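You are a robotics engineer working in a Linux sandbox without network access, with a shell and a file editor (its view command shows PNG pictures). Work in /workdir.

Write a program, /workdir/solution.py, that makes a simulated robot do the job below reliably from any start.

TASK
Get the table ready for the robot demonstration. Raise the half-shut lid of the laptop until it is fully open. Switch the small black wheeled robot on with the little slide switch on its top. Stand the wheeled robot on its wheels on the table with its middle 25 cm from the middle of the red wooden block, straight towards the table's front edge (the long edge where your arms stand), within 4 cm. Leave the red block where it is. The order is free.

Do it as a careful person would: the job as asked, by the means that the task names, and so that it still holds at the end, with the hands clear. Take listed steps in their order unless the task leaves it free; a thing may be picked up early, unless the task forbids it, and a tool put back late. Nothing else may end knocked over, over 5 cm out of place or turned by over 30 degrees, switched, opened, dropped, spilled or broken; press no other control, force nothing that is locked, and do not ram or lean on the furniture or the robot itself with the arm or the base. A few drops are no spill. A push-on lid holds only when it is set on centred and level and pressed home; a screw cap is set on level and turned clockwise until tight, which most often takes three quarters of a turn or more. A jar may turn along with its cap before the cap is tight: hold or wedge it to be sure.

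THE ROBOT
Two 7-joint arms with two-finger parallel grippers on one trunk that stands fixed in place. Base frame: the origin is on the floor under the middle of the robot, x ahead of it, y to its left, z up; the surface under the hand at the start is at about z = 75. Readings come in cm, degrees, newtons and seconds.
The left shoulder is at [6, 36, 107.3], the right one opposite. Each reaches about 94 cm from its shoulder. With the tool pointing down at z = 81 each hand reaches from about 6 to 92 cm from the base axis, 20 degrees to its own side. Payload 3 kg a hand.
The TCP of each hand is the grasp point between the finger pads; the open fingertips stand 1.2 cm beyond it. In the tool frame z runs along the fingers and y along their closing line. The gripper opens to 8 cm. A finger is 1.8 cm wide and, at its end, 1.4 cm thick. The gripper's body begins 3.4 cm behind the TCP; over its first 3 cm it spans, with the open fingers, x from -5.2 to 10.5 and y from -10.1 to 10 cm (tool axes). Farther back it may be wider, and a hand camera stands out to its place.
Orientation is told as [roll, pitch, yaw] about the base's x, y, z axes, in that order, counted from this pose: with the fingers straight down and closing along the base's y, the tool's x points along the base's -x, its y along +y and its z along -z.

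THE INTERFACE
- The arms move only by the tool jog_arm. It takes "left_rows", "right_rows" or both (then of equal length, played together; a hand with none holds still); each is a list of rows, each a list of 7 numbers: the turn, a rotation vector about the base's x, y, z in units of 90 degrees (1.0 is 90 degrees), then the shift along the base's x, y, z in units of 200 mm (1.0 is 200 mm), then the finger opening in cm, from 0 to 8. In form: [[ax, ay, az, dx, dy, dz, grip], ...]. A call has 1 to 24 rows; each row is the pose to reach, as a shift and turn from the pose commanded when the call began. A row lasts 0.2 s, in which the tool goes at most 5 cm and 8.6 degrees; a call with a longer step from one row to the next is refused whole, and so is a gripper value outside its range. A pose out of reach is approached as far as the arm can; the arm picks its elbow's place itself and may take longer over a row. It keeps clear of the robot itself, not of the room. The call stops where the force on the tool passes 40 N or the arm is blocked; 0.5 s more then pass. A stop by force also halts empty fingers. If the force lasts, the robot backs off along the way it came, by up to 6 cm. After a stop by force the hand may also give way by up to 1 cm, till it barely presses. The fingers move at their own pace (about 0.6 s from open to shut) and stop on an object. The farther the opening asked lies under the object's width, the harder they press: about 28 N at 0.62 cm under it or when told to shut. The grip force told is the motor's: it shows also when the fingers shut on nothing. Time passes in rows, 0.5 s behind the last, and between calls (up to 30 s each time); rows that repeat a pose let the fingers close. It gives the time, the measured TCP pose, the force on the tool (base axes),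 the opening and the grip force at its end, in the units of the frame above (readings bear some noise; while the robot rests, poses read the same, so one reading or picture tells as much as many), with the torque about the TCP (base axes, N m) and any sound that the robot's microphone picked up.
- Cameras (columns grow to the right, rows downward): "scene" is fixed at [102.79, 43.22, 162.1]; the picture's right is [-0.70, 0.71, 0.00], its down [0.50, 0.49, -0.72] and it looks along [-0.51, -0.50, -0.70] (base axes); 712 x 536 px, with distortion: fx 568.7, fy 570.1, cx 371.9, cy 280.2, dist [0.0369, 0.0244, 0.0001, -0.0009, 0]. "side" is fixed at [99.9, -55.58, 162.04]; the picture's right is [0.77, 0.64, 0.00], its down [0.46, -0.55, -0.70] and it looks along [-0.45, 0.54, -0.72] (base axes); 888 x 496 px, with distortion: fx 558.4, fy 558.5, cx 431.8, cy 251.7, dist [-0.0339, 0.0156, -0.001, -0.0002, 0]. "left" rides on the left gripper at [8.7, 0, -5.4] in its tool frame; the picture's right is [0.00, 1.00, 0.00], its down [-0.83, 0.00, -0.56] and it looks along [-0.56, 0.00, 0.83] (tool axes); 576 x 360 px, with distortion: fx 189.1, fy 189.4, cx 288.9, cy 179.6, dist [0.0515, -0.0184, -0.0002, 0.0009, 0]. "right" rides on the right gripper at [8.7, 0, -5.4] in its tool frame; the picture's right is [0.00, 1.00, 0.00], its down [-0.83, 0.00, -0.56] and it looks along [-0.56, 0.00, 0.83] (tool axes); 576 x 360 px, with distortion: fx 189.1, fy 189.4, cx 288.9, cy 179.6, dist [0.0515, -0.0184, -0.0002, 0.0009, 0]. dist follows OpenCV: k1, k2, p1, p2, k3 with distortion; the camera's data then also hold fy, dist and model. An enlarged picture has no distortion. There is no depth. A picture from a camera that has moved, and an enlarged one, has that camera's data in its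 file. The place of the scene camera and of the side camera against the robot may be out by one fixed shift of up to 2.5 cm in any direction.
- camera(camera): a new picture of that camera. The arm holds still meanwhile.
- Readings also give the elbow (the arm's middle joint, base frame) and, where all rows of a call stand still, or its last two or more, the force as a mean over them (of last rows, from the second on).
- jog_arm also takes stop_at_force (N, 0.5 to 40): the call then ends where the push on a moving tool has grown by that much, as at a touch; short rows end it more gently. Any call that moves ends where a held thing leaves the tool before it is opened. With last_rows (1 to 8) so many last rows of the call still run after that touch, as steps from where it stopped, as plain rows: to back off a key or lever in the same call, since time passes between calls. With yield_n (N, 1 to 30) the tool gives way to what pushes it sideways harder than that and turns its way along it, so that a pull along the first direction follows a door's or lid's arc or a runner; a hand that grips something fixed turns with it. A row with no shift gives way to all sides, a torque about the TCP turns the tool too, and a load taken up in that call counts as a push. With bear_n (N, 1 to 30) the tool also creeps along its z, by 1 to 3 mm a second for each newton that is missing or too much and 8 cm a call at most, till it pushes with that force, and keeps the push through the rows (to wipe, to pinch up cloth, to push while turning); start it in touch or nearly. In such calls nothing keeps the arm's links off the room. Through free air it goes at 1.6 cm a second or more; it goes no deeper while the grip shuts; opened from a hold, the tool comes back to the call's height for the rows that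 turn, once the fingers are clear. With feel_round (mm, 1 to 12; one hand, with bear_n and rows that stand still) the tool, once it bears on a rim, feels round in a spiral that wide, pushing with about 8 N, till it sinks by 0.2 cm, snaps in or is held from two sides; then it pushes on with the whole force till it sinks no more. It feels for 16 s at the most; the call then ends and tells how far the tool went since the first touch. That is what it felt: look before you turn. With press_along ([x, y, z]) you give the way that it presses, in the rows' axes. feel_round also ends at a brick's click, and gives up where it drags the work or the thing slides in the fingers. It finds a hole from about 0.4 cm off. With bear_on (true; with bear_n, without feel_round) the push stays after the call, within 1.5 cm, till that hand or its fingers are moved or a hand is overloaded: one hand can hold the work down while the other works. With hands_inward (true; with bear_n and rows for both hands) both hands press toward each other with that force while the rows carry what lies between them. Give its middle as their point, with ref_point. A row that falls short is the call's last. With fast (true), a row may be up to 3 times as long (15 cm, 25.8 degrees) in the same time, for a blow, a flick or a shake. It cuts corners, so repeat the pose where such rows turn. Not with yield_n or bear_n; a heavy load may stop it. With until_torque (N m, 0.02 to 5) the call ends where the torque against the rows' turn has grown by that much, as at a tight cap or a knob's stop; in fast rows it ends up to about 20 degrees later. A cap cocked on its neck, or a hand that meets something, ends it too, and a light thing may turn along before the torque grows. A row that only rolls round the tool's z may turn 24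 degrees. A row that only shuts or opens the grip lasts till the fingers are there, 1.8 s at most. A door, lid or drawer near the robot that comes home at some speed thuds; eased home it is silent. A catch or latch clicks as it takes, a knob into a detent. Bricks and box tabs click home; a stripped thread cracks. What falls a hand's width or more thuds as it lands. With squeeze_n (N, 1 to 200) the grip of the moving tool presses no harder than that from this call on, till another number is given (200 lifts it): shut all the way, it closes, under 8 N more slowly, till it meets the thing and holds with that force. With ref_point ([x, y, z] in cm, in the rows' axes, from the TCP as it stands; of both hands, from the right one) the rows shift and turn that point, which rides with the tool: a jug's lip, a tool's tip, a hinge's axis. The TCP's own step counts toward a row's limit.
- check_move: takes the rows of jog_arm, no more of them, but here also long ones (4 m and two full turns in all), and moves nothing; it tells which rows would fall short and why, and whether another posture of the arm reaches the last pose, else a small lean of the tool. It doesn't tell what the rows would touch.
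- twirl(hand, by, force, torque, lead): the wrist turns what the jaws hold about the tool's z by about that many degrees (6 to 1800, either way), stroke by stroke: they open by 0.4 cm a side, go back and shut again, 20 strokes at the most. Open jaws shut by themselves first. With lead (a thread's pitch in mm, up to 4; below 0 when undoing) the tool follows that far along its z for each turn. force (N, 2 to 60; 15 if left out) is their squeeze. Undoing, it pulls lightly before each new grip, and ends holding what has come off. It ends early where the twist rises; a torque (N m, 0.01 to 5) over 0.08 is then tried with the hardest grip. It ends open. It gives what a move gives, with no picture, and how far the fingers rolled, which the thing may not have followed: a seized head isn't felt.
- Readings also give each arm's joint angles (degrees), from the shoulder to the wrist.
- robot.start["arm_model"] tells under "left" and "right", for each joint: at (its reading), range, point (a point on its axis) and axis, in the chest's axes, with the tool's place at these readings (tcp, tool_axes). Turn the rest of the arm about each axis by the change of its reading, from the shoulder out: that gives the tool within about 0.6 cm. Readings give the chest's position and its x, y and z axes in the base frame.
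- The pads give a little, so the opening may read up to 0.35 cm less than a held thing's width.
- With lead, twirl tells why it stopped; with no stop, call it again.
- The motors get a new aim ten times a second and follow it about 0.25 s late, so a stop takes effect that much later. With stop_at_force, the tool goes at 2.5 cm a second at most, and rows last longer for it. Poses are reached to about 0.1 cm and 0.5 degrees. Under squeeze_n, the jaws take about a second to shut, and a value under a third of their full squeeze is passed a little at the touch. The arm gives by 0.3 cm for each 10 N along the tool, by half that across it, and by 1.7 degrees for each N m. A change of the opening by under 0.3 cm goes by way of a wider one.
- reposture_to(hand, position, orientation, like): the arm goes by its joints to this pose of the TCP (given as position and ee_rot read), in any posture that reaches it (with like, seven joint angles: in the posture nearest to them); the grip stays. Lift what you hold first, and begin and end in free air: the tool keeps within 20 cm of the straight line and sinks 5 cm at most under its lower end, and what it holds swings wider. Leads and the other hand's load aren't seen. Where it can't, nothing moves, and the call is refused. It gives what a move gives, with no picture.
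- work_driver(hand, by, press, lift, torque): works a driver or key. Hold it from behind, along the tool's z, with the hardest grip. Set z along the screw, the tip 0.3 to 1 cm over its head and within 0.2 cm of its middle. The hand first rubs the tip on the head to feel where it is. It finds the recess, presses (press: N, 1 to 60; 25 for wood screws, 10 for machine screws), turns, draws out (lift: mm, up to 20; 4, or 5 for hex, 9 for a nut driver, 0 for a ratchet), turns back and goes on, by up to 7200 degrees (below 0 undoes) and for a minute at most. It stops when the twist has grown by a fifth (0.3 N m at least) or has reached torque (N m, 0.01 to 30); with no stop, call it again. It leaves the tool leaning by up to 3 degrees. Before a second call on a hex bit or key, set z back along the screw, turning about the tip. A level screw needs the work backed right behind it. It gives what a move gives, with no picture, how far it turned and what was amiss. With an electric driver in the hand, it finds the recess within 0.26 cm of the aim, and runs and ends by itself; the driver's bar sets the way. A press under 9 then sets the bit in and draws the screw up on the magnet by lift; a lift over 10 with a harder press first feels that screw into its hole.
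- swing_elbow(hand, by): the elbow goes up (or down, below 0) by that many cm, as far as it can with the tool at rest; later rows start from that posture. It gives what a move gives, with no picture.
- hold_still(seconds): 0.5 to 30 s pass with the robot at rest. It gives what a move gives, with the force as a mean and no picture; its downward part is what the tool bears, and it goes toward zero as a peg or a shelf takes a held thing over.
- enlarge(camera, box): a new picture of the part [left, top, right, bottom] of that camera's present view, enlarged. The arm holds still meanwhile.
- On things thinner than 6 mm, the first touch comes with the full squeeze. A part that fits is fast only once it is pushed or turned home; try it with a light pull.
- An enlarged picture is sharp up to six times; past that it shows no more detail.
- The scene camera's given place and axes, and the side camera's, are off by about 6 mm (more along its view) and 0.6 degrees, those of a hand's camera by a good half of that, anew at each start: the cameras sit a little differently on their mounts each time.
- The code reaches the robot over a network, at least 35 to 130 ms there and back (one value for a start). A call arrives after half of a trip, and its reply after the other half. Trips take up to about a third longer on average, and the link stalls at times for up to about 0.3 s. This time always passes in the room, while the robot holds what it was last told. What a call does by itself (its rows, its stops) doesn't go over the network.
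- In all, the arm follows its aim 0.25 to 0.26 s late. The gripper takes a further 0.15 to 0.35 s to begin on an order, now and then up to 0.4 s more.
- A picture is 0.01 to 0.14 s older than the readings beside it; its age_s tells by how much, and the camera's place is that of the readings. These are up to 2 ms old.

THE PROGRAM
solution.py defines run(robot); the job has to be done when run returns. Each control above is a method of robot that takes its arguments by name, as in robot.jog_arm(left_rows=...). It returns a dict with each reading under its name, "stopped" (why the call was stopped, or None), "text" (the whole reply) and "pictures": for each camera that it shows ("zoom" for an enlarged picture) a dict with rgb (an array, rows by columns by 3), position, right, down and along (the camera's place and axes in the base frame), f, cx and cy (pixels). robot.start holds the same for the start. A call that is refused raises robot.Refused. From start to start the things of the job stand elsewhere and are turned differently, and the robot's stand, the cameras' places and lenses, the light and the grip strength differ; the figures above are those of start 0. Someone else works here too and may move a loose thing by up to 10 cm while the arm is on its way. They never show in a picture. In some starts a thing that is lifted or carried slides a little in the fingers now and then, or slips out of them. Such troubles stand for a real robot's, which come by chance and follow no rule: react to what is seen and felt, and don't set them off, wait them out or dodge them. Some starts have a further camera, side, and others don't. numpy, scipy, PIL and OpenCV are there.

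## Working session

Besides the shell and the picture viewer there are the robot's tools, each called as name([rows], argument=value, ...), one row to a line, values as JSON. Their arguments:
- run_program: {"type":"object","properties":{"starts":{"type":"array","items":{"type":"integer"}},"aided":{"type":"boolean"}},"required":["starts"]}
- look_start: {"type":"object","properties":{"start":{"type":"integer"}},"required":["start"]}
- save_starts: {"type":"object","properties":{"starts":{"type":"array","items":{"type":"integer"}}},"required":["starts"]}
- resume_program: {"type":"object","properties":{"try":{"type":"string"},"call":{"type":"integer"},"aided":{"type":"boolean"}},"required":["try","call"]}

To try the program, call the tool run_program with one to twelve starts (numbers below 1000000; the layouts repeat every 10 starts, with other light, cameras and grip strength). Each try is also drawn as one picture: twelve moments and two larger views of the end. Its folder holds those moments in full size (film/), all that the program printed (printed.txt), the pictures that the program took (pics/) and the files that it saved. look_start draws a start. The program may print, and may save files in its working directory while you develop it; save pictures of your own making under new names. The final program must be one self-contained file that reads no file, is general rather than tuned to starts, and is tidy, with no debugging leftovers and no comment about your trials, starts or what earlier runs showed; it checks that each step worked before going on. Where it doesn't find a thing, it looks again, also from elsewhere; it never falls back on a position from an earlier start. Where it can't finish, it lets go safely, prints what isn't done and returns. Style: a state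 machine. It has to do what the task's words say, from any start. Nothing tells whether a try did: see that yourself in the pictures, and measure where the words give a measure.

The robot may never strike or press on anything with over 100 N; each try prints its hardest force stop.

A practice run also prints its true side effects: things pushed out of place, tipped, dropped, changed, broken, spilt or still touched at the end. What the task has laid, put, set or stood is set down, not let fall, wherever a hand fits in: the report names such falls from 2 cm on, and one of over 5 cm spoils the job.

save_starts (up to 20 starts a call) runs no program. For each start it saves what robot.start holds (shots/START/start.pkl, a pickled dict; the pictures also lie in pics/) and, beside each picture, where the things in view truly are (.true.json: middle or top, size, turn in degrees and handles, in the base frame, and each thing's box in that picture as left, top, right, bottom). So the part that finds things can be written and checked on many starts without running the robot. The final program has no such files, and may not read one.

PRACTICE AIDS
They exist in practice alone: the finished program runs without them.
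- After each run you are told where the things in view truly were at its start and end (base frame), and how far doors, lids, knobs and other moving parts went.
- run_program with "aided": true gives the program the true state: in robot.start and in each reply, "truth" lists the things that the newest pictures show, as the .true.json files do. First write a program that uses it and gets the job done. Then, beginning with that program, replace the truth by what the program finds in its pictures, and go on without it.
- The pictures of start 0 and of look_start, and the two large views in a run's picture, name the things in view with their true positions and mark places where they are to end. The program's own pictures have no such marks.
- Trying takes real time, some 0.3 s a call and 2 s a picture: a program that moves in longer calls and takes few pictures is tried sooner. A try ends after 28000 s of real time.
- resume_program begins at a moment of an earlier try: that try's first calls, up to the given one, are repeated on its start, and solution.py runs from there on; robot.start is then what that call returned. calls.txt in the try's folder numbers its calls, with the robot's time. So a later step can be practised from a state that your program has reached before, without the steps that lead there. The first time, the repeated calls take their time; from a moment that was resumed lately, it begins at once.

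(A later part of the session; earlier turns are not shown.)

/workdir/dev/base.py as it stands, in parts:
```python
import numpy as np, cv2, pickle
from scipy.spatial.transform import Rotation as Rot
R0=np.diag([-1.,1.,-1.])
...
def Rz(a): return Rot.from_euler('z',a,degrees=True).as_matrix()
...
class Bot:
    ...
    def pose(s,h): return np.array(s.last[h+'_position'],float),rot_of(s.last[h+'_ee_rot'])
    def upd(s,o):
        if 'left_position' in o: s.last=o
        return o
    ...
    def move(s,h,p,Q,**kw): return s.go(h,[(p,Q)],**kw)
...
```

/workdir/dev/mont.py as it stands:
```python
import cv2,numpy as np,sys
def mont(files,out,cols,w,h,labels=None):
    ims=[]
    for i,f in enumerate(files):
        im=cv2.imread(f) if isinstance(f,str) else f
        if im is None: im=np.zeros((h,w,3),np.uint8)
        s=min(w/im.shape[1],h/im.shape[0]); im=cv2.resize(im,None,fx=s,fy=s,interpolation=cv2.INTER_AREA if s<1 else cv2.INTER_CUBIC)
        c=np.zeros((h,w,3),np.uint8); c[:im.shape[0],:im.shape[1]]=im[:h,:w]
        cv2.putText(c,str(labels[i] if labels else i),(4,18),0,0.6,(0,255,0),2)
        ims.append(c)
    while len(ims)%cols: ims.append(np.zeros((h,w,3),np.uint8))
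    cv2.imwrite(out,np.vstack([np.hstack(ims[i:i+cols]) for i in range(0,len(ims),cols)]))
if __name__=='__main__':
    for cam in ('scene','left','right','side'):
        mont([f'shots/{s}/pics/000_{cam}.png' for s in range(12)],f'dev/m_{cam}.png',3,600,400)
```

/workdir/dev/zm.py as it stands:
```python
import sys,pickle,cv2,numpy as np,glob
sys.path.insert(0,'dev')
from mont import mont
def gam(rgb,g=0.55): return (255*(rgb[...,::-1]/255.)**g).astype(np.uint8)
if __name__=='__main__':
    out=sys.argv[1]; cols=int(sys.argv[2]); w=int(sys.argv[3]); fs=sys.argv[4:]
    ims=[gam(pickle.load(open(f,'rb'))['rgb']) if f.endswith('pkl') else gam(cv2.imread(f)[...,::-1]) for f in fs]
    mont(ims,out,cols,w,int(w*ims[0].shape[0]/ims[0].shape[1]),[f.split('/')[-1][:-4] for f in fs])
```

run_program(starts=[0], aided=true)

```text
start 0: the program ran to its end; ended at 40 s after 66 calls; force stops 0; side effects: none; picture: runs/003_start0/film.png
truly, at the start (base frame, cm): laptop lid middle [85.7, -15.3, 83.4], turned to 35.0 degrees (shut 0.0, open 105.0); wheeled robot middle [54.0, -9.7, 81.4], turned -140.0 degrees; table middle [69.5, 40.0, 37.5], turned -90.0 degrees; obstacle block middle [58.8, 18.3, 79.5], turned 0.0 degrees; right robot wheel middle [58.8, -12.5, 77.9], turned to -0.0 degrees (shut 0.0, open 360.0); left robot wheel middle [52.1, -4.4, 77.9], turned to -0.0 degrees (shut 0.0, open 360.0); right arrow key middle [75.7, -23.5, 76.2], slid to -0.0 (shut 0.0, open 0.2)
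truly, at the end (base frame, cm): laptop lid middle [85.7, -15.3, 83.4], turned to 35.0 degrees (shut 0.0, open 105.0); robot power switch middle [55.1, -11.2, 84.6], slid to 0.0 (shut 0.0, open 0.7); wheeled robot middle [54.0, -9.7, 81.4], turned -140.0 degrees; table middle [69.5, 40.0, 37.5], turned -90.0 degrees; left robot wheel middle [52.1, -4.4, 77.9], turned to -0.0 degrees (shut 0.0, open 360.0); right robot wheel middle [58.8, -12.5, 77.9], turned to -0.0 degrees (shut 0.0, open 360.0); obstacle block middle [58.8, 18.3, 79.5], turned 0.0 degrees; trackpad middle [79.4, -9.6, 76.2], slid to -0.0 (shut 0.0, open 0.1); right arrow key middle [75.7, -23.5, 76.2], slid to -0.0 (shut 0.0, open 0.2); down arrow key middle [77.0, -22.1, 76.2], slid to -0.0 (shut 0.0, open 0.2); up arrow key middle [78.3, -20.7, 76.2], slid to -0.0 (shut 0.0, open 0.2); left arrow key middle [79.5, -19.3, 76.2], slid to -0.0 (shut 0.0, open 0.2); menu key middle [80.8, -17.9, 76.2], slid to -0.0 (shut 0.0, open 0.2); second shift key middle [77.9, -23.9, 76.2], slid to -0.0 (shut 0.0, open 0.2); slash key middle [80.0, -21.6, 76.2], slid to -0.0 (shut 0.0, open 0.2); full stop key middle [81.3, -20.2, 76.2], slid to -0.0 (shut 0.0, open 0.2)
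truly, parts that move: laptop lid turns from 0 (shut) to 105 (open) degrees: 35 at the start, 35 to 35 on the way, 35 at the end; right robot wheel turns from 0 (shut) to 360 (open) degrees: -0 at the start, -0 to -0 on the way, -0 at the end; left robot wheel turns from 0 (shut) to 360 (open) degrees: -0 at the start, -0 to -0 on the way, -0 at the end; right arrow key slides from 0 (shut) to 2 (open) mm: -0 at the start, -0 to -0 on the way, -0 at the end; trackpad slides from 0 (shut) to 1 (open) mm: -0 at the start, -0 to -0 on the way, -0 at the end; down arrow key slides from 0 (shut) to 2 (open) mm: -0 at the start, -0 to -0 on the way, -0 at the end; up arrow key slides from 0 (shut) to 2 (open) mm: -0 at the start, -0 to -0 on the way, -0 at the end; left arrow key slides from 0 (shut) to 2 (open) mm: -0 at the start, -0 to -0 on the way, -0 at the end
[57.18968299 -7.02353818 91.14524261] [-3.18055468e-15  3.41700000e+01  4.00000000e+01] [57.05, -6.98, 90.97] [0.1, 34.3, 40.1]
v00 2.93 times; it has an f, cx and cy of its own
s00 5.71 times; it has an f, cx and cy of its own
[54.41573027 -9.35116088 92.1886558 ] [ 0.    9.17 40.  ] [54.51, -9.12, 92.67] [-0.1, 9.0, 39.9]
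v01 2.96 times; it has an f, cx and cy of its own
s01 5.99 times; it has an f, cx and cy of its own
[ 49.77704047 -13.24348378  92.44292304] [  0.   -20.83  40.  ] [49.7, -13.33, 92.35] [-0.1, -20.8, 40.3]
v02 3.14 times; it has an f, cx and cy of its own
s02 6.78 times; it has an f, cx and cy of its own
[ 53.72381494 -12.85680973  92.55730316] [  0.   -10.83  85.  ] [53.85, -13.13, 92.43] [0.1, -10.6, 84.8]
v03 3.03 times; it has an f, cx and cy of its own
s03 5.99 times; it has an f, cx and cy of its own
[53.16572696 -8.7057521  92.10829365] [  0.    14.17 130.  ] [53.21, -8.71, 92.01] [-0.1, 14.1, 129.9]
v04 2.89 times; it has an f, cx and cy of its own
s04 5.56 times; it has an f, cx and cy of its own
[ 56.53657214 -12.72296896  92.24665232] [  0.   -15.83 130.  ] [56.54, -12.78, 92.39] [0.1, -16.0, 130.2]
v05 3.03 times; it has an f, cx and cy of its own
s05 5.80 times; it has an f, cx and cy of its own
[ 58.91053793 -15.55215122  90.71141319] [  0.   -35.83 130.  ] [58.61, -15.64, 90.59] [-0.2, -35.8, 130.0]
v06 3.06 times; it has an f, cx and cy of its own
s06 6.09 times; it has an f, cx and cy of its own
[51.63258625 -9.7        92.79902245] [ 0.   -5.83  0.  ] [51.93, -9.28, 92.59] [0.0, -5.9, -0.2]
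v07 2.96 times; it has an f, cx and cy of its own
s07 6.42 times; it has an f, cx and cy of its own
[ 54.83427304 -10.6942479   92.10829365] [  0.    14.17 -50.  ] [54.61, -10.81, 92.39] [0.0, 14.3, -49.9]
v08 2.98 times; it has an f, cx and cy of its own
s08 6.21 times; it has an f, cx and cy of its own
[50.45651622 -5.47704047 92.44292304] [-3.18055468e-15 -2.08300000e+01 -5.00000000e+01] [50.52, -5.36, 92.38] [-0.1, -21.0, -50.0]
v09 3.14 times; it has an f, cx and cy of its own
s09 7.20 times; it has an f, cx and cy of its own
[48.31935693 -2.93007321 90.74933498] [  0.   -37.83 -50.  ] [48.39, -2.98, 90.72] [0.5, -37.7, -50.5]
v10 3.22 times; it has an f, cx and cy of its own
s10 7.65 times; it has an f, cx and cy of its own
```

```bash
cd /workdir; R=runs/003_start0; python3 dev/zm.py dev/a.png 2 860 $R/v00.pkl $R/v02.pkl $R/v05.pkl $R/v06.pkl $R/v09.pkl $R/v10.pkl;  python3 dev/zm.py dev/b.png 3 576 $R/s0[0-8].pkl
```

```text
(no output)
```

View /workdir/dev/a.png

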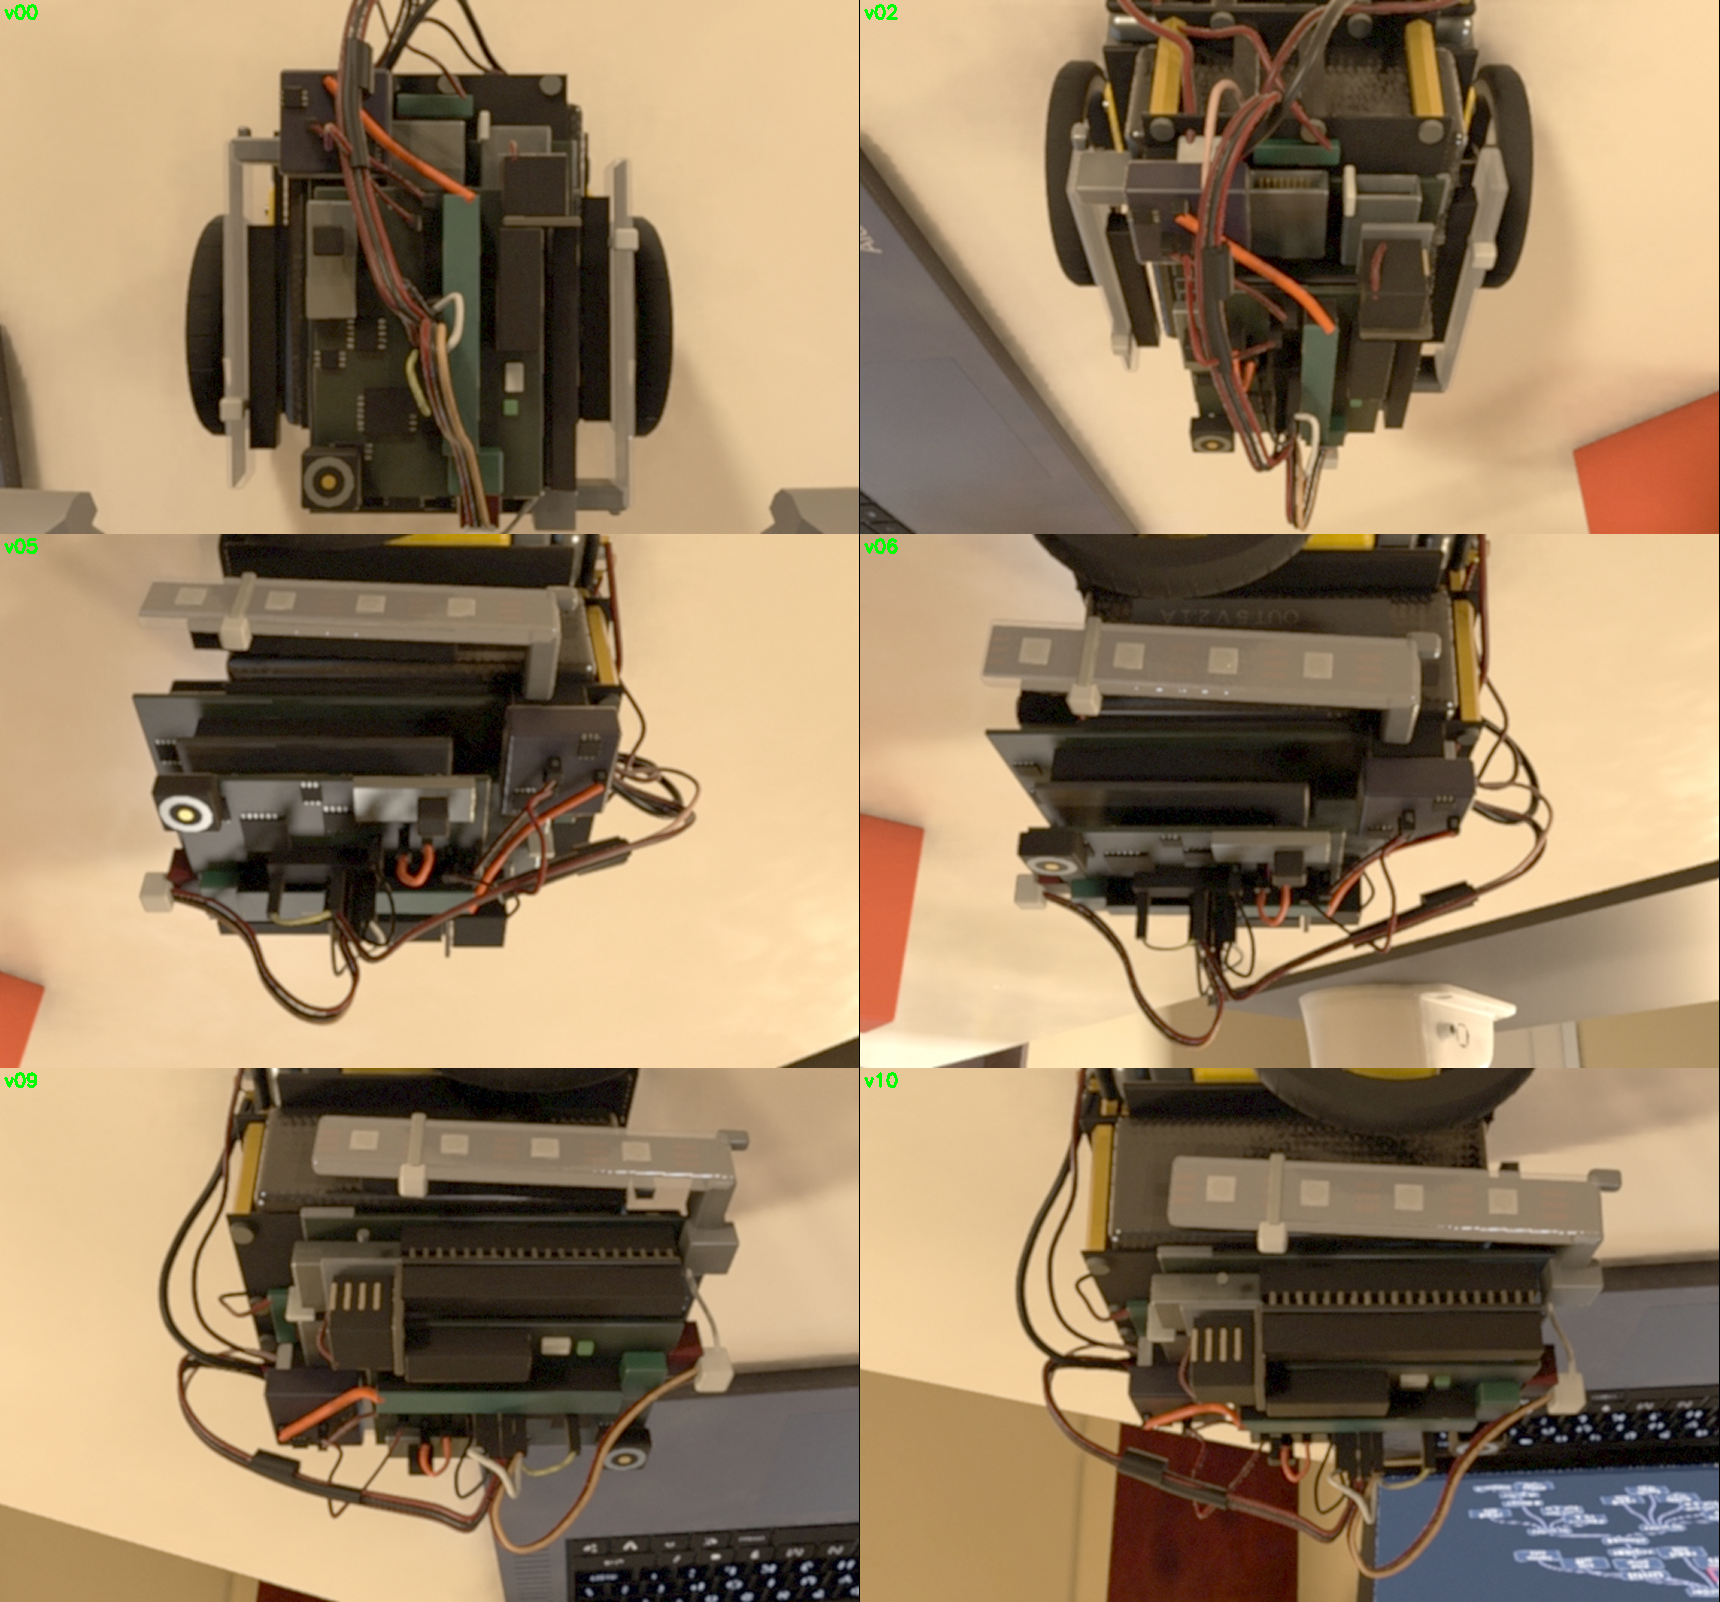

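View /workdir/dev/b.png

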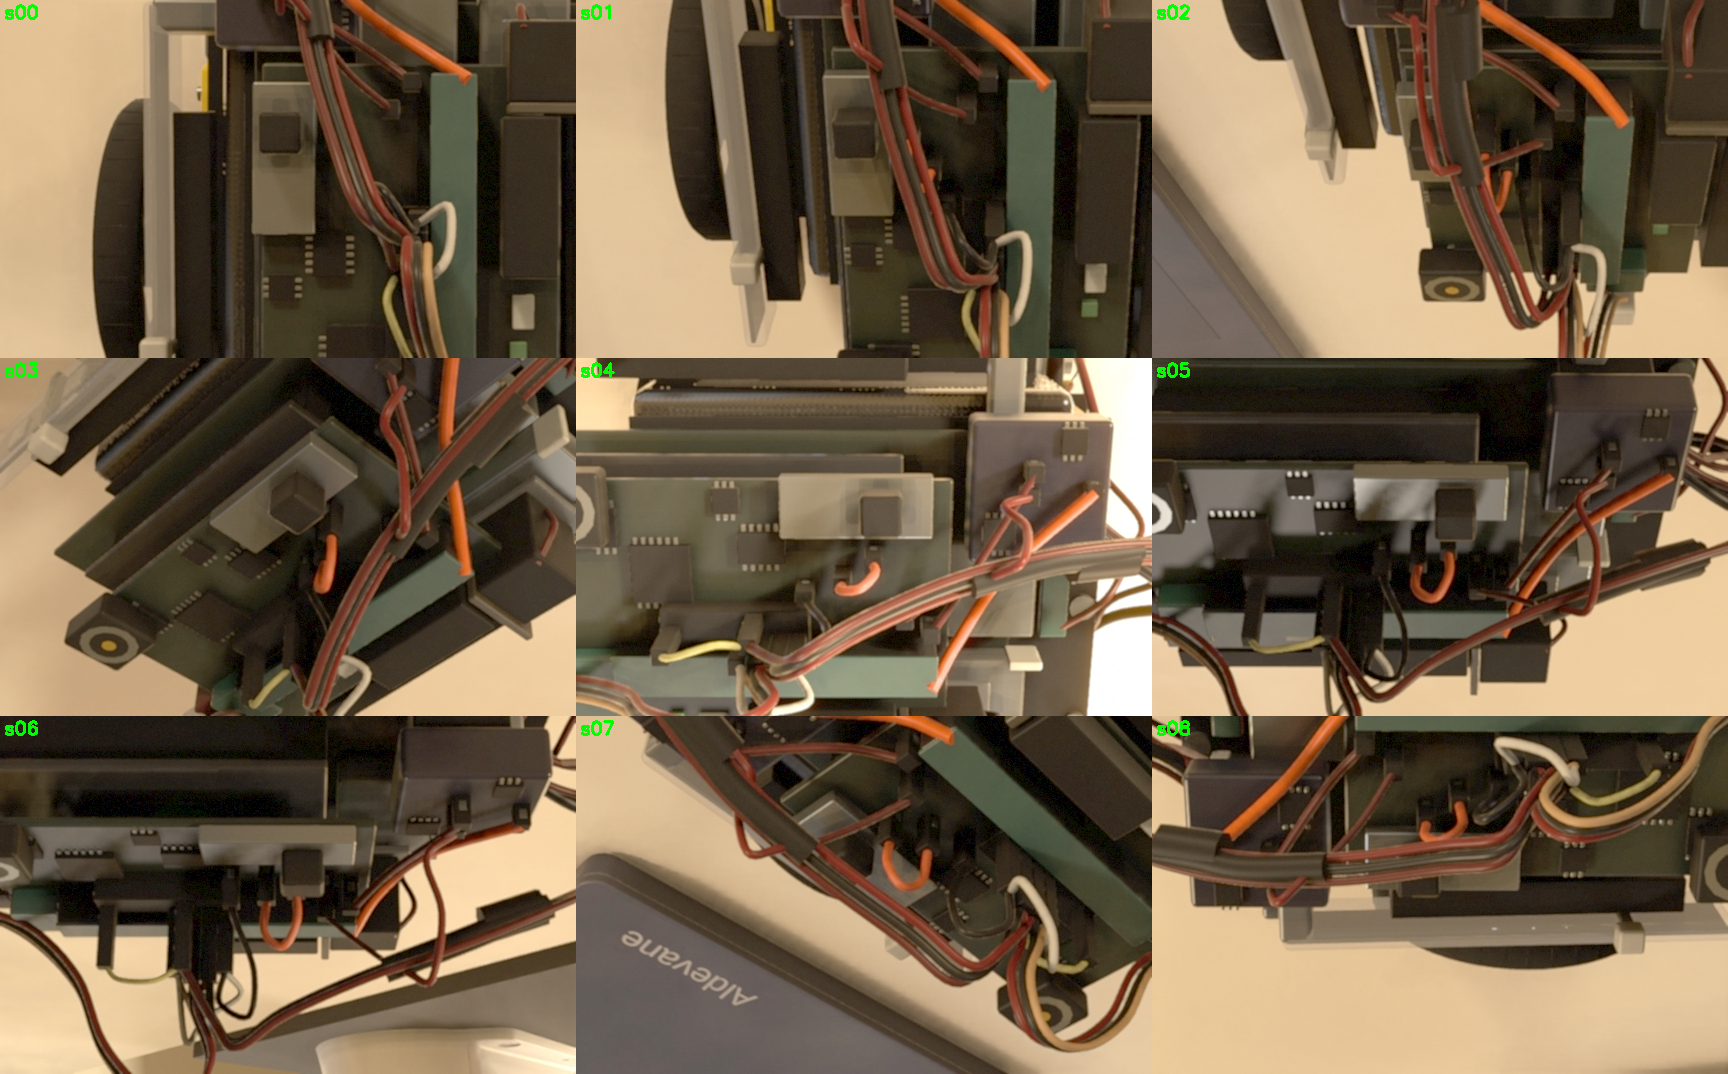

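```bash
cd /workdir; cat > dev/tri.py <<'E'
import pickle,numpy as np,sys
sys.path.insert(0,'dev')
from base import *
def ray(p,x,y):
    d=p['along']+p['right']*(x-p['cx'])/p['f']+p['down']*(y-p['cy'])/p['f']; return d/np.linalg.norm(d)
def tri(obs):
    A=np.zeros((3,3));b=np.zeros(3)
    for o,d in obs:
        M=np.eye(3)-np.outer(d,d);A+=M;b+=M@o
    X=np.linalg.solve(A,b)
    return X,max(np.linalg.norm(np.cross(X-o,d)) for o,d in obs)
def loc(X): return Rz(-40)@(X-np.array([54,-9.7,0]))
if __name__=='__main__':
    R='runs/003_start0/'
    L=lambda n:pickle.load(open(R+n+'.pkl','rb'))
    A=['v00','v02','v05','v06','v09','v10']; B=[f's0{i}' for i in range(9)]
    def oa(x,y):
        p=L(A[int(y//534)*2+int(x//860)]); s=860/576; return p['position'],ray(p,(x%860)/s,(y%534)/s)
    def ob(x,y):
        p=L(B[int(y//358)*3+int(x//576)]); return p['position'],ray(p,x%576,y%358)
    F={'jack':[oa(329,481),oa(1212,443),oa(185,815),oa(1052,866),oa(623,1459),ob(108,646),ob(1452,290)],
    'knobtop':[ob(278,133),ob(851,140),ob(296,509),ob(881,517),ob(1455,521),ob(303,884)],
    'house u+v-':[ob(252,234),ob(831,215),ob(209,526),ob(779,476),ob(1355,478),ob(199,843)],
    'house u-v-':[ob(254,84),ob(823,77),ob(326,447),ob(932,476),ob(1508,478),ob(356,843)],
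    'house u+v+':[ob(315,234),ob(893,215),ob(260,552),ob(779,539),ob(1355,520)],
    'purple u-v-':[oa(281,70),oa(619,733),oa(1473,795),ob(1112,421),ob(1694,405),ob(551,775)],
    'purple u+v-':[oa(282,175),oa(508,733),oa(1367,795),ob(969,421),ob(1550,405),ob(402,775),ob(216,48)],
    'green u-v-':[oa(444,196),oa(1305,325),ob(431,74),ob(1008,82),ob(1587,117)],
    'green u-v+':[oa(480,196),oa(1337,325),ob(477,74),ob(1054,82),ob(1632,117),oa(378,1392)],
    'blackbox u-v+':[oa(567,155),oa(1428,268),oa(331,1320),oa(1190,1378)],
    'tieA':[oa(231,408),oa(236,638),oa(1085,700),oa(1121,345)],
    'tieB':[oa(626,238),oa(411,1186),oa(1272,1243),oa(1484,257)],
    'hdr u-v+':[oa(578,228),oa(402,1280),oa(1262,1340)],
    'screw':[oa(550,85),oa(1432,131),oa(242,1235),oa(1100,1265)],
    'white':[oa(514,377),oa(556,1346),oa(1413,1380)],
    'piboard u+v-':[oa(134,695),oa(987,731),ob(55,551)],
    'sidehdr u+':[oa(178,738),oa(1036,785),ob(86,574)],
    'sidehdr u-':[oa(452,738),oa(1309,785),ob(904,455),ob(1478,414),ob(326,760)],
    'orange end':[oa(331,80),oa(1180,219),oa(601,789),oa(282,1437)],
    'orange end2':[oa(472,199),oa(1331,329),oa(378,1398)],
    }
    for n,o in F.items():
        X,e=tri(o); print(f'{n:15s}',loc(X).round(2),round(e,2))
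E
python3 dev/tri.py
```

```text
jack            [ 4.45 -2.   84.14] 0.29
knobtop         [-0.19 -2.05 84.41] 0.36
house u+v-      [ 1.29 -2.51 83.97] 0.32
house u-v-      [-0.98 -2.44 83.94] 0.33
house u+v+      [ 1.29 -1.55 83.86] 0.31
purple u-v-     [-3.56 -3.19 83.27] 0.54
purple u+v-     [-1.55 -3.18 83.26] 0.4
green u-v-      [-1.39  0.23 84.54] 0.06
green u-v+      [-1.27  0.91 84.35] 0.28
blackbox u-v+   [-2.06  2.63 83.77] 0.25
tieA            [ 3.39 -4.42 81.97] 0.31
tieB            [-0.45  4.28 81.95] 0.25
hdr u-v+        [-0.65  3.05 83.22] 0.22
screw           [-3.89  2.66 81.6 ] 0.28
white           [ 2.36  1.69 83.61] 0.18
piboard u+v-    [ 5.89 -2.79 81.7 ] 0.08
sidehdr u+      [ 4.88 -2.57 82.75] 0.05
sidehdr u-      [-0.37 -2.71 82.85] 0.03
orange end      [-3.51 -2.01 83.54] 0.34
orange end2     [-1.19  0.79 84.33] 0.18
```

```bash
cd /workdir; cat >> dev/tri.py <<'E'
    from scipy.optimize import least_squares
    allp=[L(n) for n in A+B]
    def camR(o):
        p=min(allp,key=lambda p:np.linalg.norm(p['position']-o)); return np.c_[p['right'],p['down'],p['along']]
    def corr(o,d,x):
        M=camR(o); return o+M@x[:3], M@Rot.from_rotvec(np.radians(x[3:])).as_matrix()@M.T@d
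    def res(x):
        r=[]
        for n,ob_ in F.items():
            oo=[corr(o,d,x) for o,d in ob_]; X,_=tri(oo)
            for o,d in oo: r+=list(np.cross(X-o,d))
        return np.r_[r,x[:3]*0.05,x[3:]*0.05]
    s=least_squares(res,np.zeros(6),loss='soft_l1',f_scale=0.05); print(s.x.round(3))
    for n,o in F.items():
        X,e=tri([corr(a,b,s.x) for a,b in o]); print(f'{n:15s}',loc(X).round(2),round(e,2))
E
python3 dev/tri.py | tail -21
```

```text
[ 0.047  0.263  0.928 -0.502  0.204  0.574]
jack            [ 4.21 -1.78 84.57] 0.04
knobtop         [-0.13 -1.75 84.77] 0.05
house u+v-      [ 1.25 -2.18 84.34] 0.02
house u-v-      [-0.87 -2.11 84.32] 0.15
house u+v+      [ 1.27 -1.29 84.29] 0.04
purple u-v-     [-3.41 -2.76 83.61] 0.04
purple u+v-     [-1.44 -2.77 83.6 ] 0.07
green u-v-      [-0.92  0.34 84.7 ] 0.03
green u-v+      [-0.9   0.95 84.68] 0.03
blackbox u-v+   [-1.72  2.57 84.19] 0.19
tieA            [ 3.23 -4.01 82.43] 0.07
tieB            [-0.2  4.1 82.5] 0.02
hdr u-v+        [-0.38  2.92 83.7 ] 0.07
screw           [-3.41  2.61 82.14] 0.03
white           [ 2.41  1.62 84.11] 0.02
piboard u+v-    [ 5.45 -2.48 82.16] 0.02
sidehdr u+      [ 4.5  -2.29 83.17] 0.03
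sidehdr u-      [-0.48 -2.22 83.14] 0.02
orange end      [-3.15 -1.77 83.98] 0.05
orange end2     [-0.87  0.83 84.72] 0.02
```

```bash
cd /workdir; cat > dev/e3.py <<'E'
def run(robot):
    b=Bot(robot); h='right'
    O=np.array([54,-9.7,0.]); W=lambda u,v,z:O+Rz(40)@np.array([u,v,z]); L=lambda p:(Rz(-40)@(np.array(p)-O)).round(2)
    def rep(n,o): print(n,'t',o['clock'],L(o[h+'_position']),o[h+'_ee_rot'],'F',(Rz(-40)@o[h+'_contact_force']).round(1),'gap',o[h+'_finger_gap'],o['stopped'],o.get('sound'))
    def tr(o):
        for t in o.get('truth',[]):
            if t['name'] in('wheeled robot','robot power switch'): print('    ',t['name'],t['centre'],t.get('yaw'),t.get('tilt'),t.get('now'))
    Q=Rz(130)@R0
    o=b.move(h,W(-10,-6,90),Q,grip=0); rep('above',o)
    for i in range(3): rep('hold',b.upd(robot.hold_still(seconds=0.5)))
    o=b.move(h,W(-14,-6,78),Q); rep('low',o)
    for i in range(2): rep('hold',b.upd(robot.hold_still(seconds=0.5)))
    o=b.move(h,W(-14,-6,75),Q,step=0.2,stop_at_force=3); rep('table',o); print(o['text'])
    rep('hold',b.upd(robot.hold_still(seconds=1)))
    b.move(h,W(-14,-6,91),Q)
    for (u,v) in [(-2.2,-2.3),(-2.2,-1.6),(-0.1,-2.3),(2.0,-2.3),(2,0),(-3.5,0),(1,2.6),(1,4.6),(1,-4.6)]:
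        o=b.move(h,W(u,v,90.5),Q); o=b.move(h,W(u,v,90),Q)
        o=b.move(h,W(u,v,82),Q,step=0.35,stop_at_force=2.5); rep(f'probe {u} {v}',o)
        rep('   hold',b.upd(robot.hold_still(seconds=1)))
        p,_=b.pose(h); b.move(h,[p[0],p[1],90.5],Q)
    o=robot.camera(camera=h); tr(o)
E
cat dev/base.py dev/e3.py > solution.py
```

```text
(no output)
```

run_program(starts=[0], aided=true)

```text
start 0: the program ran to its end; ended at 83 s after 56 calls; force stops 1, the hardest at 40 N; side effects: none; picture: runs/004_start0/film.png
truly, at the start (base frame, cm): laptop lid middle [85.7, -15.3, 83.4], turned to 35.0 degrees (shut 0.0, open 105.0); wheeled robot middle [54.0, -9.7, 81.4], turned -140.0 degrees; table middle [69.5, 40.0, 37.5], turned -90.0 degrees; obstacle block middle [58.8, 18.3, 79.5], turned 0.0 degrees; right robot wheel middle [58.8, -12.5, 77.9], turned to -0.0 degrees (shut 0.0, open 360.0); left robot wheel middle [52.1, -4.4, 77.9], turned to -0.0 degrees (shut 0.0, open 360.0); right arrow key middle [75.7, -23.5, 76.2], slid to -0.0 (shut 0.0, open 0.2)
truly, at the end (base frame, cm): laptop lid middle [85.7, -15.3, 83.4], turned to 35.0 degrees (shut 0.0, open 105.0); robot power switch middle [55.4, -10.9, 84.6], slid to 0.0 (shut 0.0, open 0.7); wheeled robot middle [54.3, -9.4, 81.4], turned -140.0 degrees; table middle [69.5, 40.0, 37.5], turned -90.0 degrees; right robot wheel middle [59.2, -12.3, 77.9], turned to 8.4 degrees (shut 0.0, open 360.0); left robot wheel middle [52.4, -4.1, 77.9], turned to 7.8 degrees (shut 0.0, open 360.0); right arrow key middle [75.7, -23.5, 76.2], slid to -0.0 (shut 0.0, open 0.2); down arrow key middle [77.0, -22.1, 76.2], slid to -0.0 (shut 0.0, open 0.2); trackpad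 middle [79.4, -9.6, 76.2], slid to -0.0 (shut 0.0, open 0.1); up arrow key middle [78.3, -20.7, 76.2], slid to -0.0 (shut 0.0, open 0.2); left arrow key middle [79.5, -19.3, 76.2], slid to -0.0 (shut 0.0, open 0.2); second shift key middle [77.9, -23.9, 76.2], slid to -0.0 (shut 0.0, open 0.2); menu key middle [80.8, -17.9, 76.2], slid to -0.0 (shut 0.0, open 0.2); slash key middle [80.0, -21.6, 76.2], slid to -0.0 (shut 0.0, open 0.2); full stop key middle [81.3, -20.2, 76.2], slid to -0.0 (shut 0.0, open 0.2); enter key middle [79.0, -25.6, 76.2], slid to -0.0 (shut 0.0, open 0.2)
truly, parts that move: laptop lid turns from 0 (shut) to 105 (open) degrees: 35 at the start, 35 to 35 on the way, 35 at the end; right robot wheel turns from 0 (shut) to 360 (open) degrees: -0 at the start, -0 to 8.4 on the way, 8.4 at the end; left robot wheel turns from 0 (shut) to 360 (open) degrees: -0 at the start, -0 to 7.8 on the way, 7.8 at the end; right arrow key slides from 0 (shut) to 2 (open) mm: -0 at the start, -0 to -0 on the way, -0 at the end; down arrow key slides from 0 (shut) to 2 (open) mm: -0 at the start, -0 to -0 on the way, -0 at the end; second shift key slides from 0 (shut) to 2 (open) mm: -0 at the start, -0 to -0 on the way, -0 at the end; up arrow key slides from 0 (shut) to 2 (open) mm: -0 at the start, -0 to -0 on the way, -0 at the end; enter key slides from 0 (shut) to 2 (open) mm: -0 at the start, -0 to -0 on the way, -0 at the end
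 -3.000e-02  8.894e+01] [-0.1, -0.5, 130.0] F [-0.  -0.6  0. ] gap 0.0 stopped in row 5 (right hand): the force on the tool changed by as much as was asked; the commanded pose now lies on the row's line, as far along as the tool got None
   hold t 49.0 [ 1.910e+00 -3.000e-02  8.894e+01] [-0.1, -0.5, 129.9] F [0.1 0.7 0.2] gap 0.0 None None
STOP stopped in row 16 (right hand): the force on the tool changed by as much as was asked; the commanded pose now lies on the row's line, as far along as the tool got
probe -3.5 0 t 55.2 [-3.47  0.14 85.13] [-0.1, 0.1, 130.0] F [ 0.1  0.9 -0.1] gap 0.0 stopped in row 16 (right hand): the force on the tool changed by as much as was asked; the commanded pose now lies on the row's line, as far along as the tool got None
   hold t 56.8 [-3.46  0.14 85.14] [-0.2, 0.1, 130.0] F [-0.9  0.3  0.2] gap 0.0 None None
STOP stopped in row 14 (right hand): the force on the tool changed by as much as was asked; the commanded pose now lies on the row's line, as far along as the tool got
probe 1 2.6 t 62.8 [ 1.08  2.46 85.93] [-0.2, 0.0, 129.8] F [-0.3 -0.2  0.5] gap 0.0 stopped in row 14 (right hand): the force on the tool changed by as much as was asked; the commanded pose now lies on the row's line, as far along as the tool got None
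   hold t 64.3 [ 1.1   2.47 85.93] [-0.2, 0.0, 129.8] F [ 0.3 -0.8  0.8] gap 0.0 None None
STOP stopped in row 21 (right hand): the force on the tool changed by as much as was asked; the commanded pose now lies on the row's line, as far along as the tool got
probe 1 4.6 t 71.5 [ 1.03  4.49 83.47] [-0.2, 0.0, 129.8] F [-0.6  0.1  0.6] gap 0.0 stopped in row 21 (right hand): the force on the tool changed by as much as was asked; the commanded pose now lies on the row's line, as far along as the tool got None
   hold t 73.2 [ 1.04  4.49 83.47] [-0.2, 0.0, 129.8] F [-0.6 -0.3  1. ] gap 0.0 None None
STOP stopped in row 20 (right hand): the force on the tool changed by as much as was asked; the commanded pose now lies on the row's line, as far along as the tool got
probe 1 -4.6 t 80.7 [ 1.19 -4.56 83.57] [0.0, 0.2, 130.1] F [-0.3 -0.   0.8] gap 0.0 stopped in row 20 (right hand): the force on the tool changed by as much as was asked; the commanded pose now lies on the row's line, as far along as the tool got None
   hold t 82.2 [ 1.19 -4.56 83.57] [0.0, 0.2, 130.1] F [-0.3 -0.5  0. ] gap 0.0 None None
     robot power switch [55.4, -10.9, 84.6] None None 0.0
     wheeled robot [54.3, -9.4, 81.4] -140.0 0 None
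```

```bash
cd /workdir; sed -i 's/^import numpy as np, cv2, pickle/import numpy as np, cv2, pickle\nnp.set_printoptions(suppress=True,precision=2,linewidth=200)/' dev/base.py; cut -c1-260 runs/004_start0/printed.txt | sed 's/stopped in row \([0-9]*\).*as was asked.*got/TOUCH\1/' | grep -v "^STOP TOUCH"
```

```text
above t 4.2 [-9.89 -6.   89.86] [0.0, -0.1, 130.0] F [ 0.1 -0.6 -0.9] gap 0.0 None None
hold t 5.2 [-9.89 -5.98 89.92] [0.0, -0.1, 130.0] F [-0.4 -0.5 -1.1] gap 0.0 None None
hold t 6.2 [-9.9  -5.98 89.92] [0.0, -0.1, 130.0] F [-0.7  0.4  0.6] gap 0.0 None None
hold t 7.3 [-9.89 -5.98 89.92] [0.0, -0.1, 130.0] F [ 0.3 -0.5  0.1] gap 0.0 None None
low t 8.6 [-13.86  -5.81  78.16] [-0.1, -0.1, 130.1] F [-1.1  0.8 -0.9] gap 0.0 None None
hold t 9.7 [-13.85  -5.82  78.15] [0.0, -0.1, 130.0] F [ 0.  -0.9  0.6] gap 0.0 None None
hold t 10.7 [-13.86  -5.81  78.15] [0.0, -0.1, 130.0] F [-0.1  0.7  0.6] gap 0.0 None None
STOP stopped in row 11 (right hand): the force on the tool passed its limit at 40 N (the readings are from after the stop); the commanded pose is now the measured one
table t 13.4 [-14.2   -6.08  76.25] [0.0, 0.0, 130.0] F [-0.1  0.1 -0.5] gap 0.0 stopped in row 11 (right hand): the force on the tool passed its limit at 40 N (the readings are from after the stop); the commanded pose is now the measured one None
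clock: 13.4
left_position: [58.68, 15.68, 117.17]
left_ee_rot: [0.0, 0.0, 0.0]
left_contact_force: [0.5, 0.2, 0.0]
left_torque: [-0.03, 0.0, 0.01]
left_finger_gap: 8.03
left_gripper_force: 0.1
left_joint angles: [16.5, 0.3, 4.6, 103.3, 0.0, 76.4, 21.1]
left_elbow: [14.1, 33.12, 138.86]
right_position: [47.03, -23.49, 76.25]
right_ee_rot: [0.0, 0.0, 130.0]
right_contact_force: [-0.1, 0.0, -0.5]
right_torque: [-0.02, -0.02, -0.02]
right_finger_gap: 0.0
right_gripper_force: 0.1
right_joint angles: [14.2, 22.2, 1.9, 148.2, -4.0, 9.6, -110.1]
right_elbow: [25.05, -30.78, 133.29]
right joints allow a turn about the tool's z of: [280.0, -140.0]
chest position: [-0.0, -0.0, 107.31]
chest axes: [[1.0, 0.0, 0.0], [0.0, 1.0, 0.0], [0.0, 0.0, 1.0]]
stops so far: 1, the hardest at 40 N
stopped in row 11 (right hand): the force on the tool passed its limit at 40 N (the readings are from after the stop); the commanded pose is now the measured one
hold t 15.0 [-14.2   -6.08  76.25] [0.0, -0.1, 130.0] F [ 1.1 -0.4  0.1] gap 0.0 None None
probe -2.2 -2.3 t 21.0 [-2.46 -2.1  87.36] [0.0, -0.1, 130.0] F [0.9 0.6 1. ] gap 0.0 TOUCH10 None
   hold t 22.5 [-2.44 -2.24 87.35] [0.0, -0.1, 130.0] F [-0.4 -0.7  1. ] gap 0.0 None None
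probe -2.2 -1.6 t 27.4 [-2.25 -1.52 87.37] [0.3, 0.1, 130.1] F [0.4 0.7 1.1] gap 0.0 TOUCH10 None
   hold t 28.9 [-2.25 -1.52 87.37] [0.3, 0.1, 130.1] F [-0.2 -0.5  0.9] gap 0.0 None None
probe -0.1 -2.3 t 34.4 [-0.15 -2.55 86.09] [-0.1, 0.0, 130.0] F [ 0.1 -0.1  0.1] gap 0.0 TOUCH13 None
   hold t 35.9 [-0.16 -2.43 86.09] [-0.1, 0.0, 130.0] F [0.  0.8 0.6] gap 0.0 None None
probe 2.0 -2.3 t 41.9 [ 2.11 -2.41 85.53] [-0.2, 0.0, 130.0] F [-0.3 -0.7  0.9] gap 0.0 TOUCH15 None
   hold t 43.4 [ 2.21 -2.42 85.53] [-0.2, 0.1, 130.1] F [ 0.  -0.3 -0.2] gap 0.0 None None
probe 2 0 t 47.5 [ 1.910e+00 -3.000e-02  8.894e+01] [-0.1, -0.5, 130.0] F [-0.  -0.6  0. ] gap 0.0 TOUCH5
   hold t 49.0 [ 1.910e+00 -3.000e-02  8.894e+01] [-0.1, -0.5, 129.9] F [0.1 0.7 0.2] gap 0.0 None None
probe -3.5 0 t 55.2 [-3.47  0.14 85.13] [-0.1, 0.1, 130.0] F [ 0.1  0.9 -0.1] gap 0.0 TOUCH16 None
   hold t 56.8 [-3.46  0.14 85.14] [-0.2, 0.1, 130.0] F [-0.9  0.3  0.2] gap 0.0 None None
probe 1 2.6 t 62.8 [ 1.08  2.46 85.93] [-0.2, 0.0, 129.8] F [-0.3 -0.2  0.5] gap 0.0 TOUCH14 None
   hold t 64.3 [ 1.1   2.47 85.93] [-0.2, 0.0, 129.8] F [ 0.3 -0.8  0.8] gap 0.0 None None
probe 1 4.6 t 71.5 [ 1.03  4.49 83.47] [-0.2, 0.0, 129.8] F [-0.6  0.1  0.6] gap 0.0 TOUCH21 None
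   hold t 73.2 [ 1.04  4.49 83.47] [-0.2, 0.0, 129.8] F [-0.6 -0.3  1. ] gap 0.0 None None
probe 1 -4.6 t 80.7 [ 1.19 -4.56 83.57] [0.0, 0.2, 130.1] F [-0.3 -0.   0.8] gap 0.0 TOUCH20 None
   hold t 82.2 [ 1.19 -4.56 83.57] [0.0, 0.2, 130.1] F [-0.3 -0.5  0. ] gap 0.0 None None
     robot power switch [55.4, -10.9, 84.6] None None 0.0
     wheeled robot [54.3, -9.4, 81.4] -140.0 0 None
```

View /workdir/runs/004_start0/film.png

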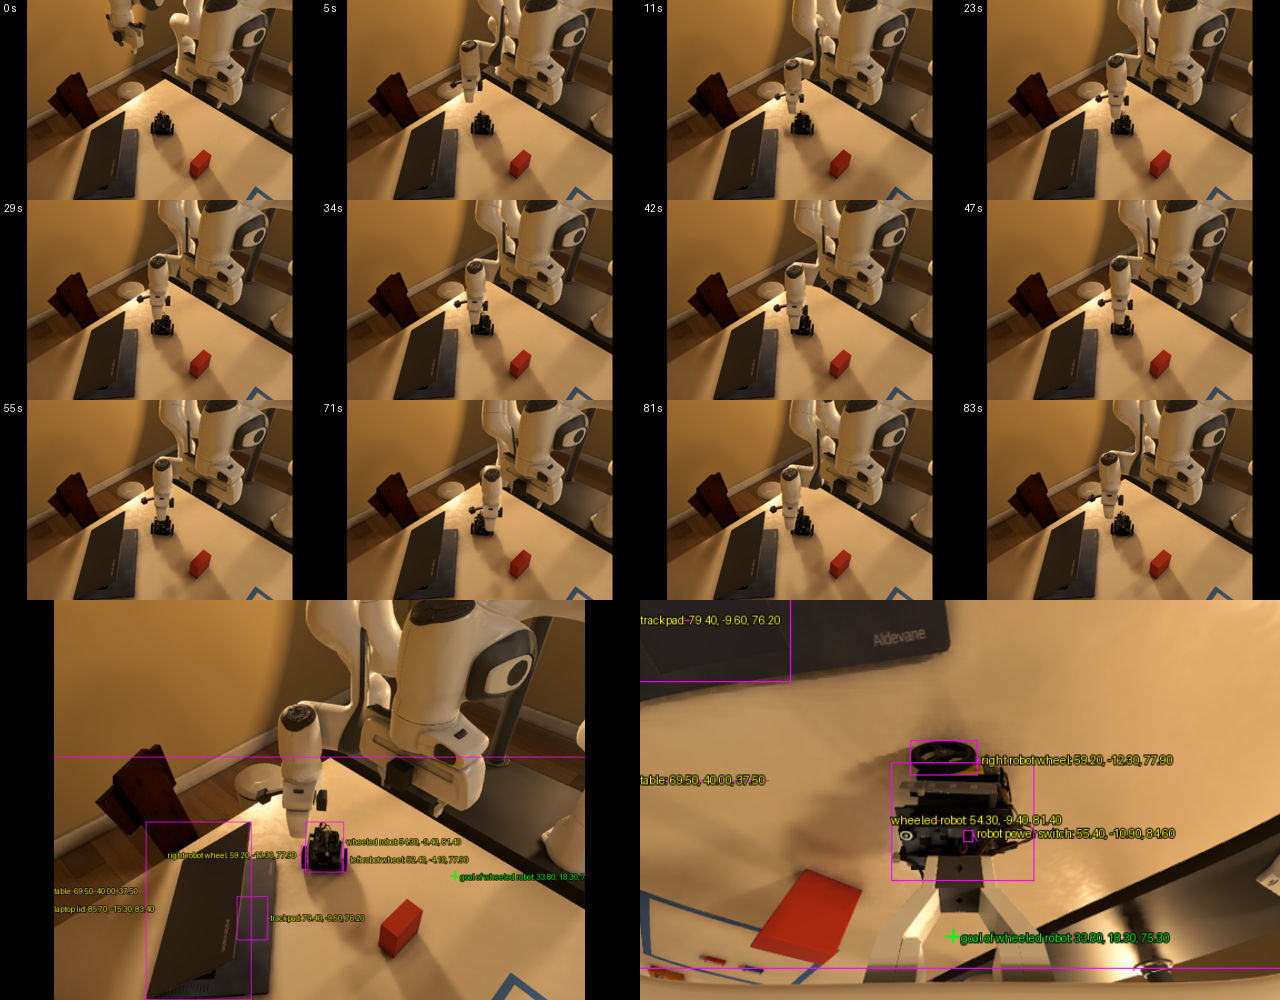

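```bash
cd /workdir; cat >> dev/tri.py <<'E'
    def curve(c1,c2,f=ob,g=ob):
        c1=np.array(c1,float);c2=np.array(c2,float)
        d2=np.concatenate([np.linspace(c2[i],c2[i+1],30) for i in range(len(c2)-1)])
        d1=np.concatenate([np.linspace(c1[i],c1[i+1],2,endpoint=False) for i in range(len(c1)-1)])
        r2=[corr(*g(*q),s.x) for q in d2]
        for q in d1:
            r1=corr(*f(*q),s.x)
            X,e=min((tri([r1,r]) for r in r2),key=lambda t:t[1])
            print('   ',loc(X).round(2),round(e,2))
    print('bundle');curve([(305,2),(322,70),(345,140),(375,205),(405,240)],[(1726,545),(1640,575),(1560,605),(1470,645),(1385,695),(1345,670)])
    print('thin');curve([(1402,15),(1418,25),(1422,100),(1428,160),(1442,172),(1460,170)],[(461,828),(432,848),(432,880),(441,920),(438,965),(428,985),(385,975)])
    print('orange loop');curve([(838,585),(845,592),(860,588),(875,570)],[(265,905),(268,935),(282,948),(296,930),(297,900)])
    for n,o in {'knob u-v- top':[ob(260,114),ob(901,497),ob(1475,503),ob(323,867)],'knob u+v- top':[ob(260,152),ob(862,497),ob(1435,503),ob(283,867)],'knob u+v+ top':[ob(298,152),ob(862,535),ob(1435,537),ob(283,895)],
       'jack u+v- top':[oa(302,507),oa(152,793),oa(1018,850),ob(65,640)],'jack u-v- top':[oa(302,457),oa(214,793),oa(1080,850),ob(98,612)],
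       'board u-v-':[ob(951,480),ob(1527,462),ob(375,826)]}.items():
        X,e=tri([corr(a,b,s.x) for a,b in o]); print(f'{n:15s}',loc(X).round(2),round(e,2))
E
python3 dev/tri.py | tail -33
```

```text
bundle
    [-1.78 -1.26 85.73] 0.01
    [-1.32 -1.14 85.88] 0.01
    [-0.89 -1.03 86.02] 0.01
    [-0.44 -0.88 86.16] 0.01
    [-0.   -0.73 86.34] 0.01
    [ 0.38 -0.54 86.46] 0.01
    [ 0.77 -0.36 86.61] 0.0
    [ 0.99 -0.19 86.46] 0.0
thin
    [-2.28 -1.94 84.09] 0.0
    [-2.2  -1.85 84.11] 0.0
    [-2.14 -1.76 84.13] 0.0
    [-1.93 -1.73 84.55] 0.0
    [-2.01 -1.66 85.18] 0.0
    [-2.  -1.6 85.6] 0.0
    [-1.93 -1.55 85.98] 0.0
    [-1.89 -1.47 86.04] 0.0
    [-1.85 -1.39 86.1 ] 0.0
    [-1.86 -1.28 86.09] 0.0
orange loop
    [ 0.44 -0.74 84.75] 0.02
    [ 0.41 -0.73 84.89] 0.0
    [ 0.35 -0.8  85.24] 0.0
    [ 0.25 -0.86 85.35] 0.0
    [ 0.15 -0.91 85.42] 0.0
    [ 0.05 -1.   85.32] 0.0
knob u-v- top   [-0.41 -1.97 84.63] 0.04
knob u+v- top   [ 0.13 -1.98 84.63] 0.04
knob u+v+ top   [ 0.13 -1.47 84.83] 0.03
jack u+v- top   [ 4.7  -2.28 84.45] 0.05
jack u-v- top   [ 3.68 -2.28 84.49] 0.11
board u-v-      [-1.13 -2.05 84.01] 0.05
```

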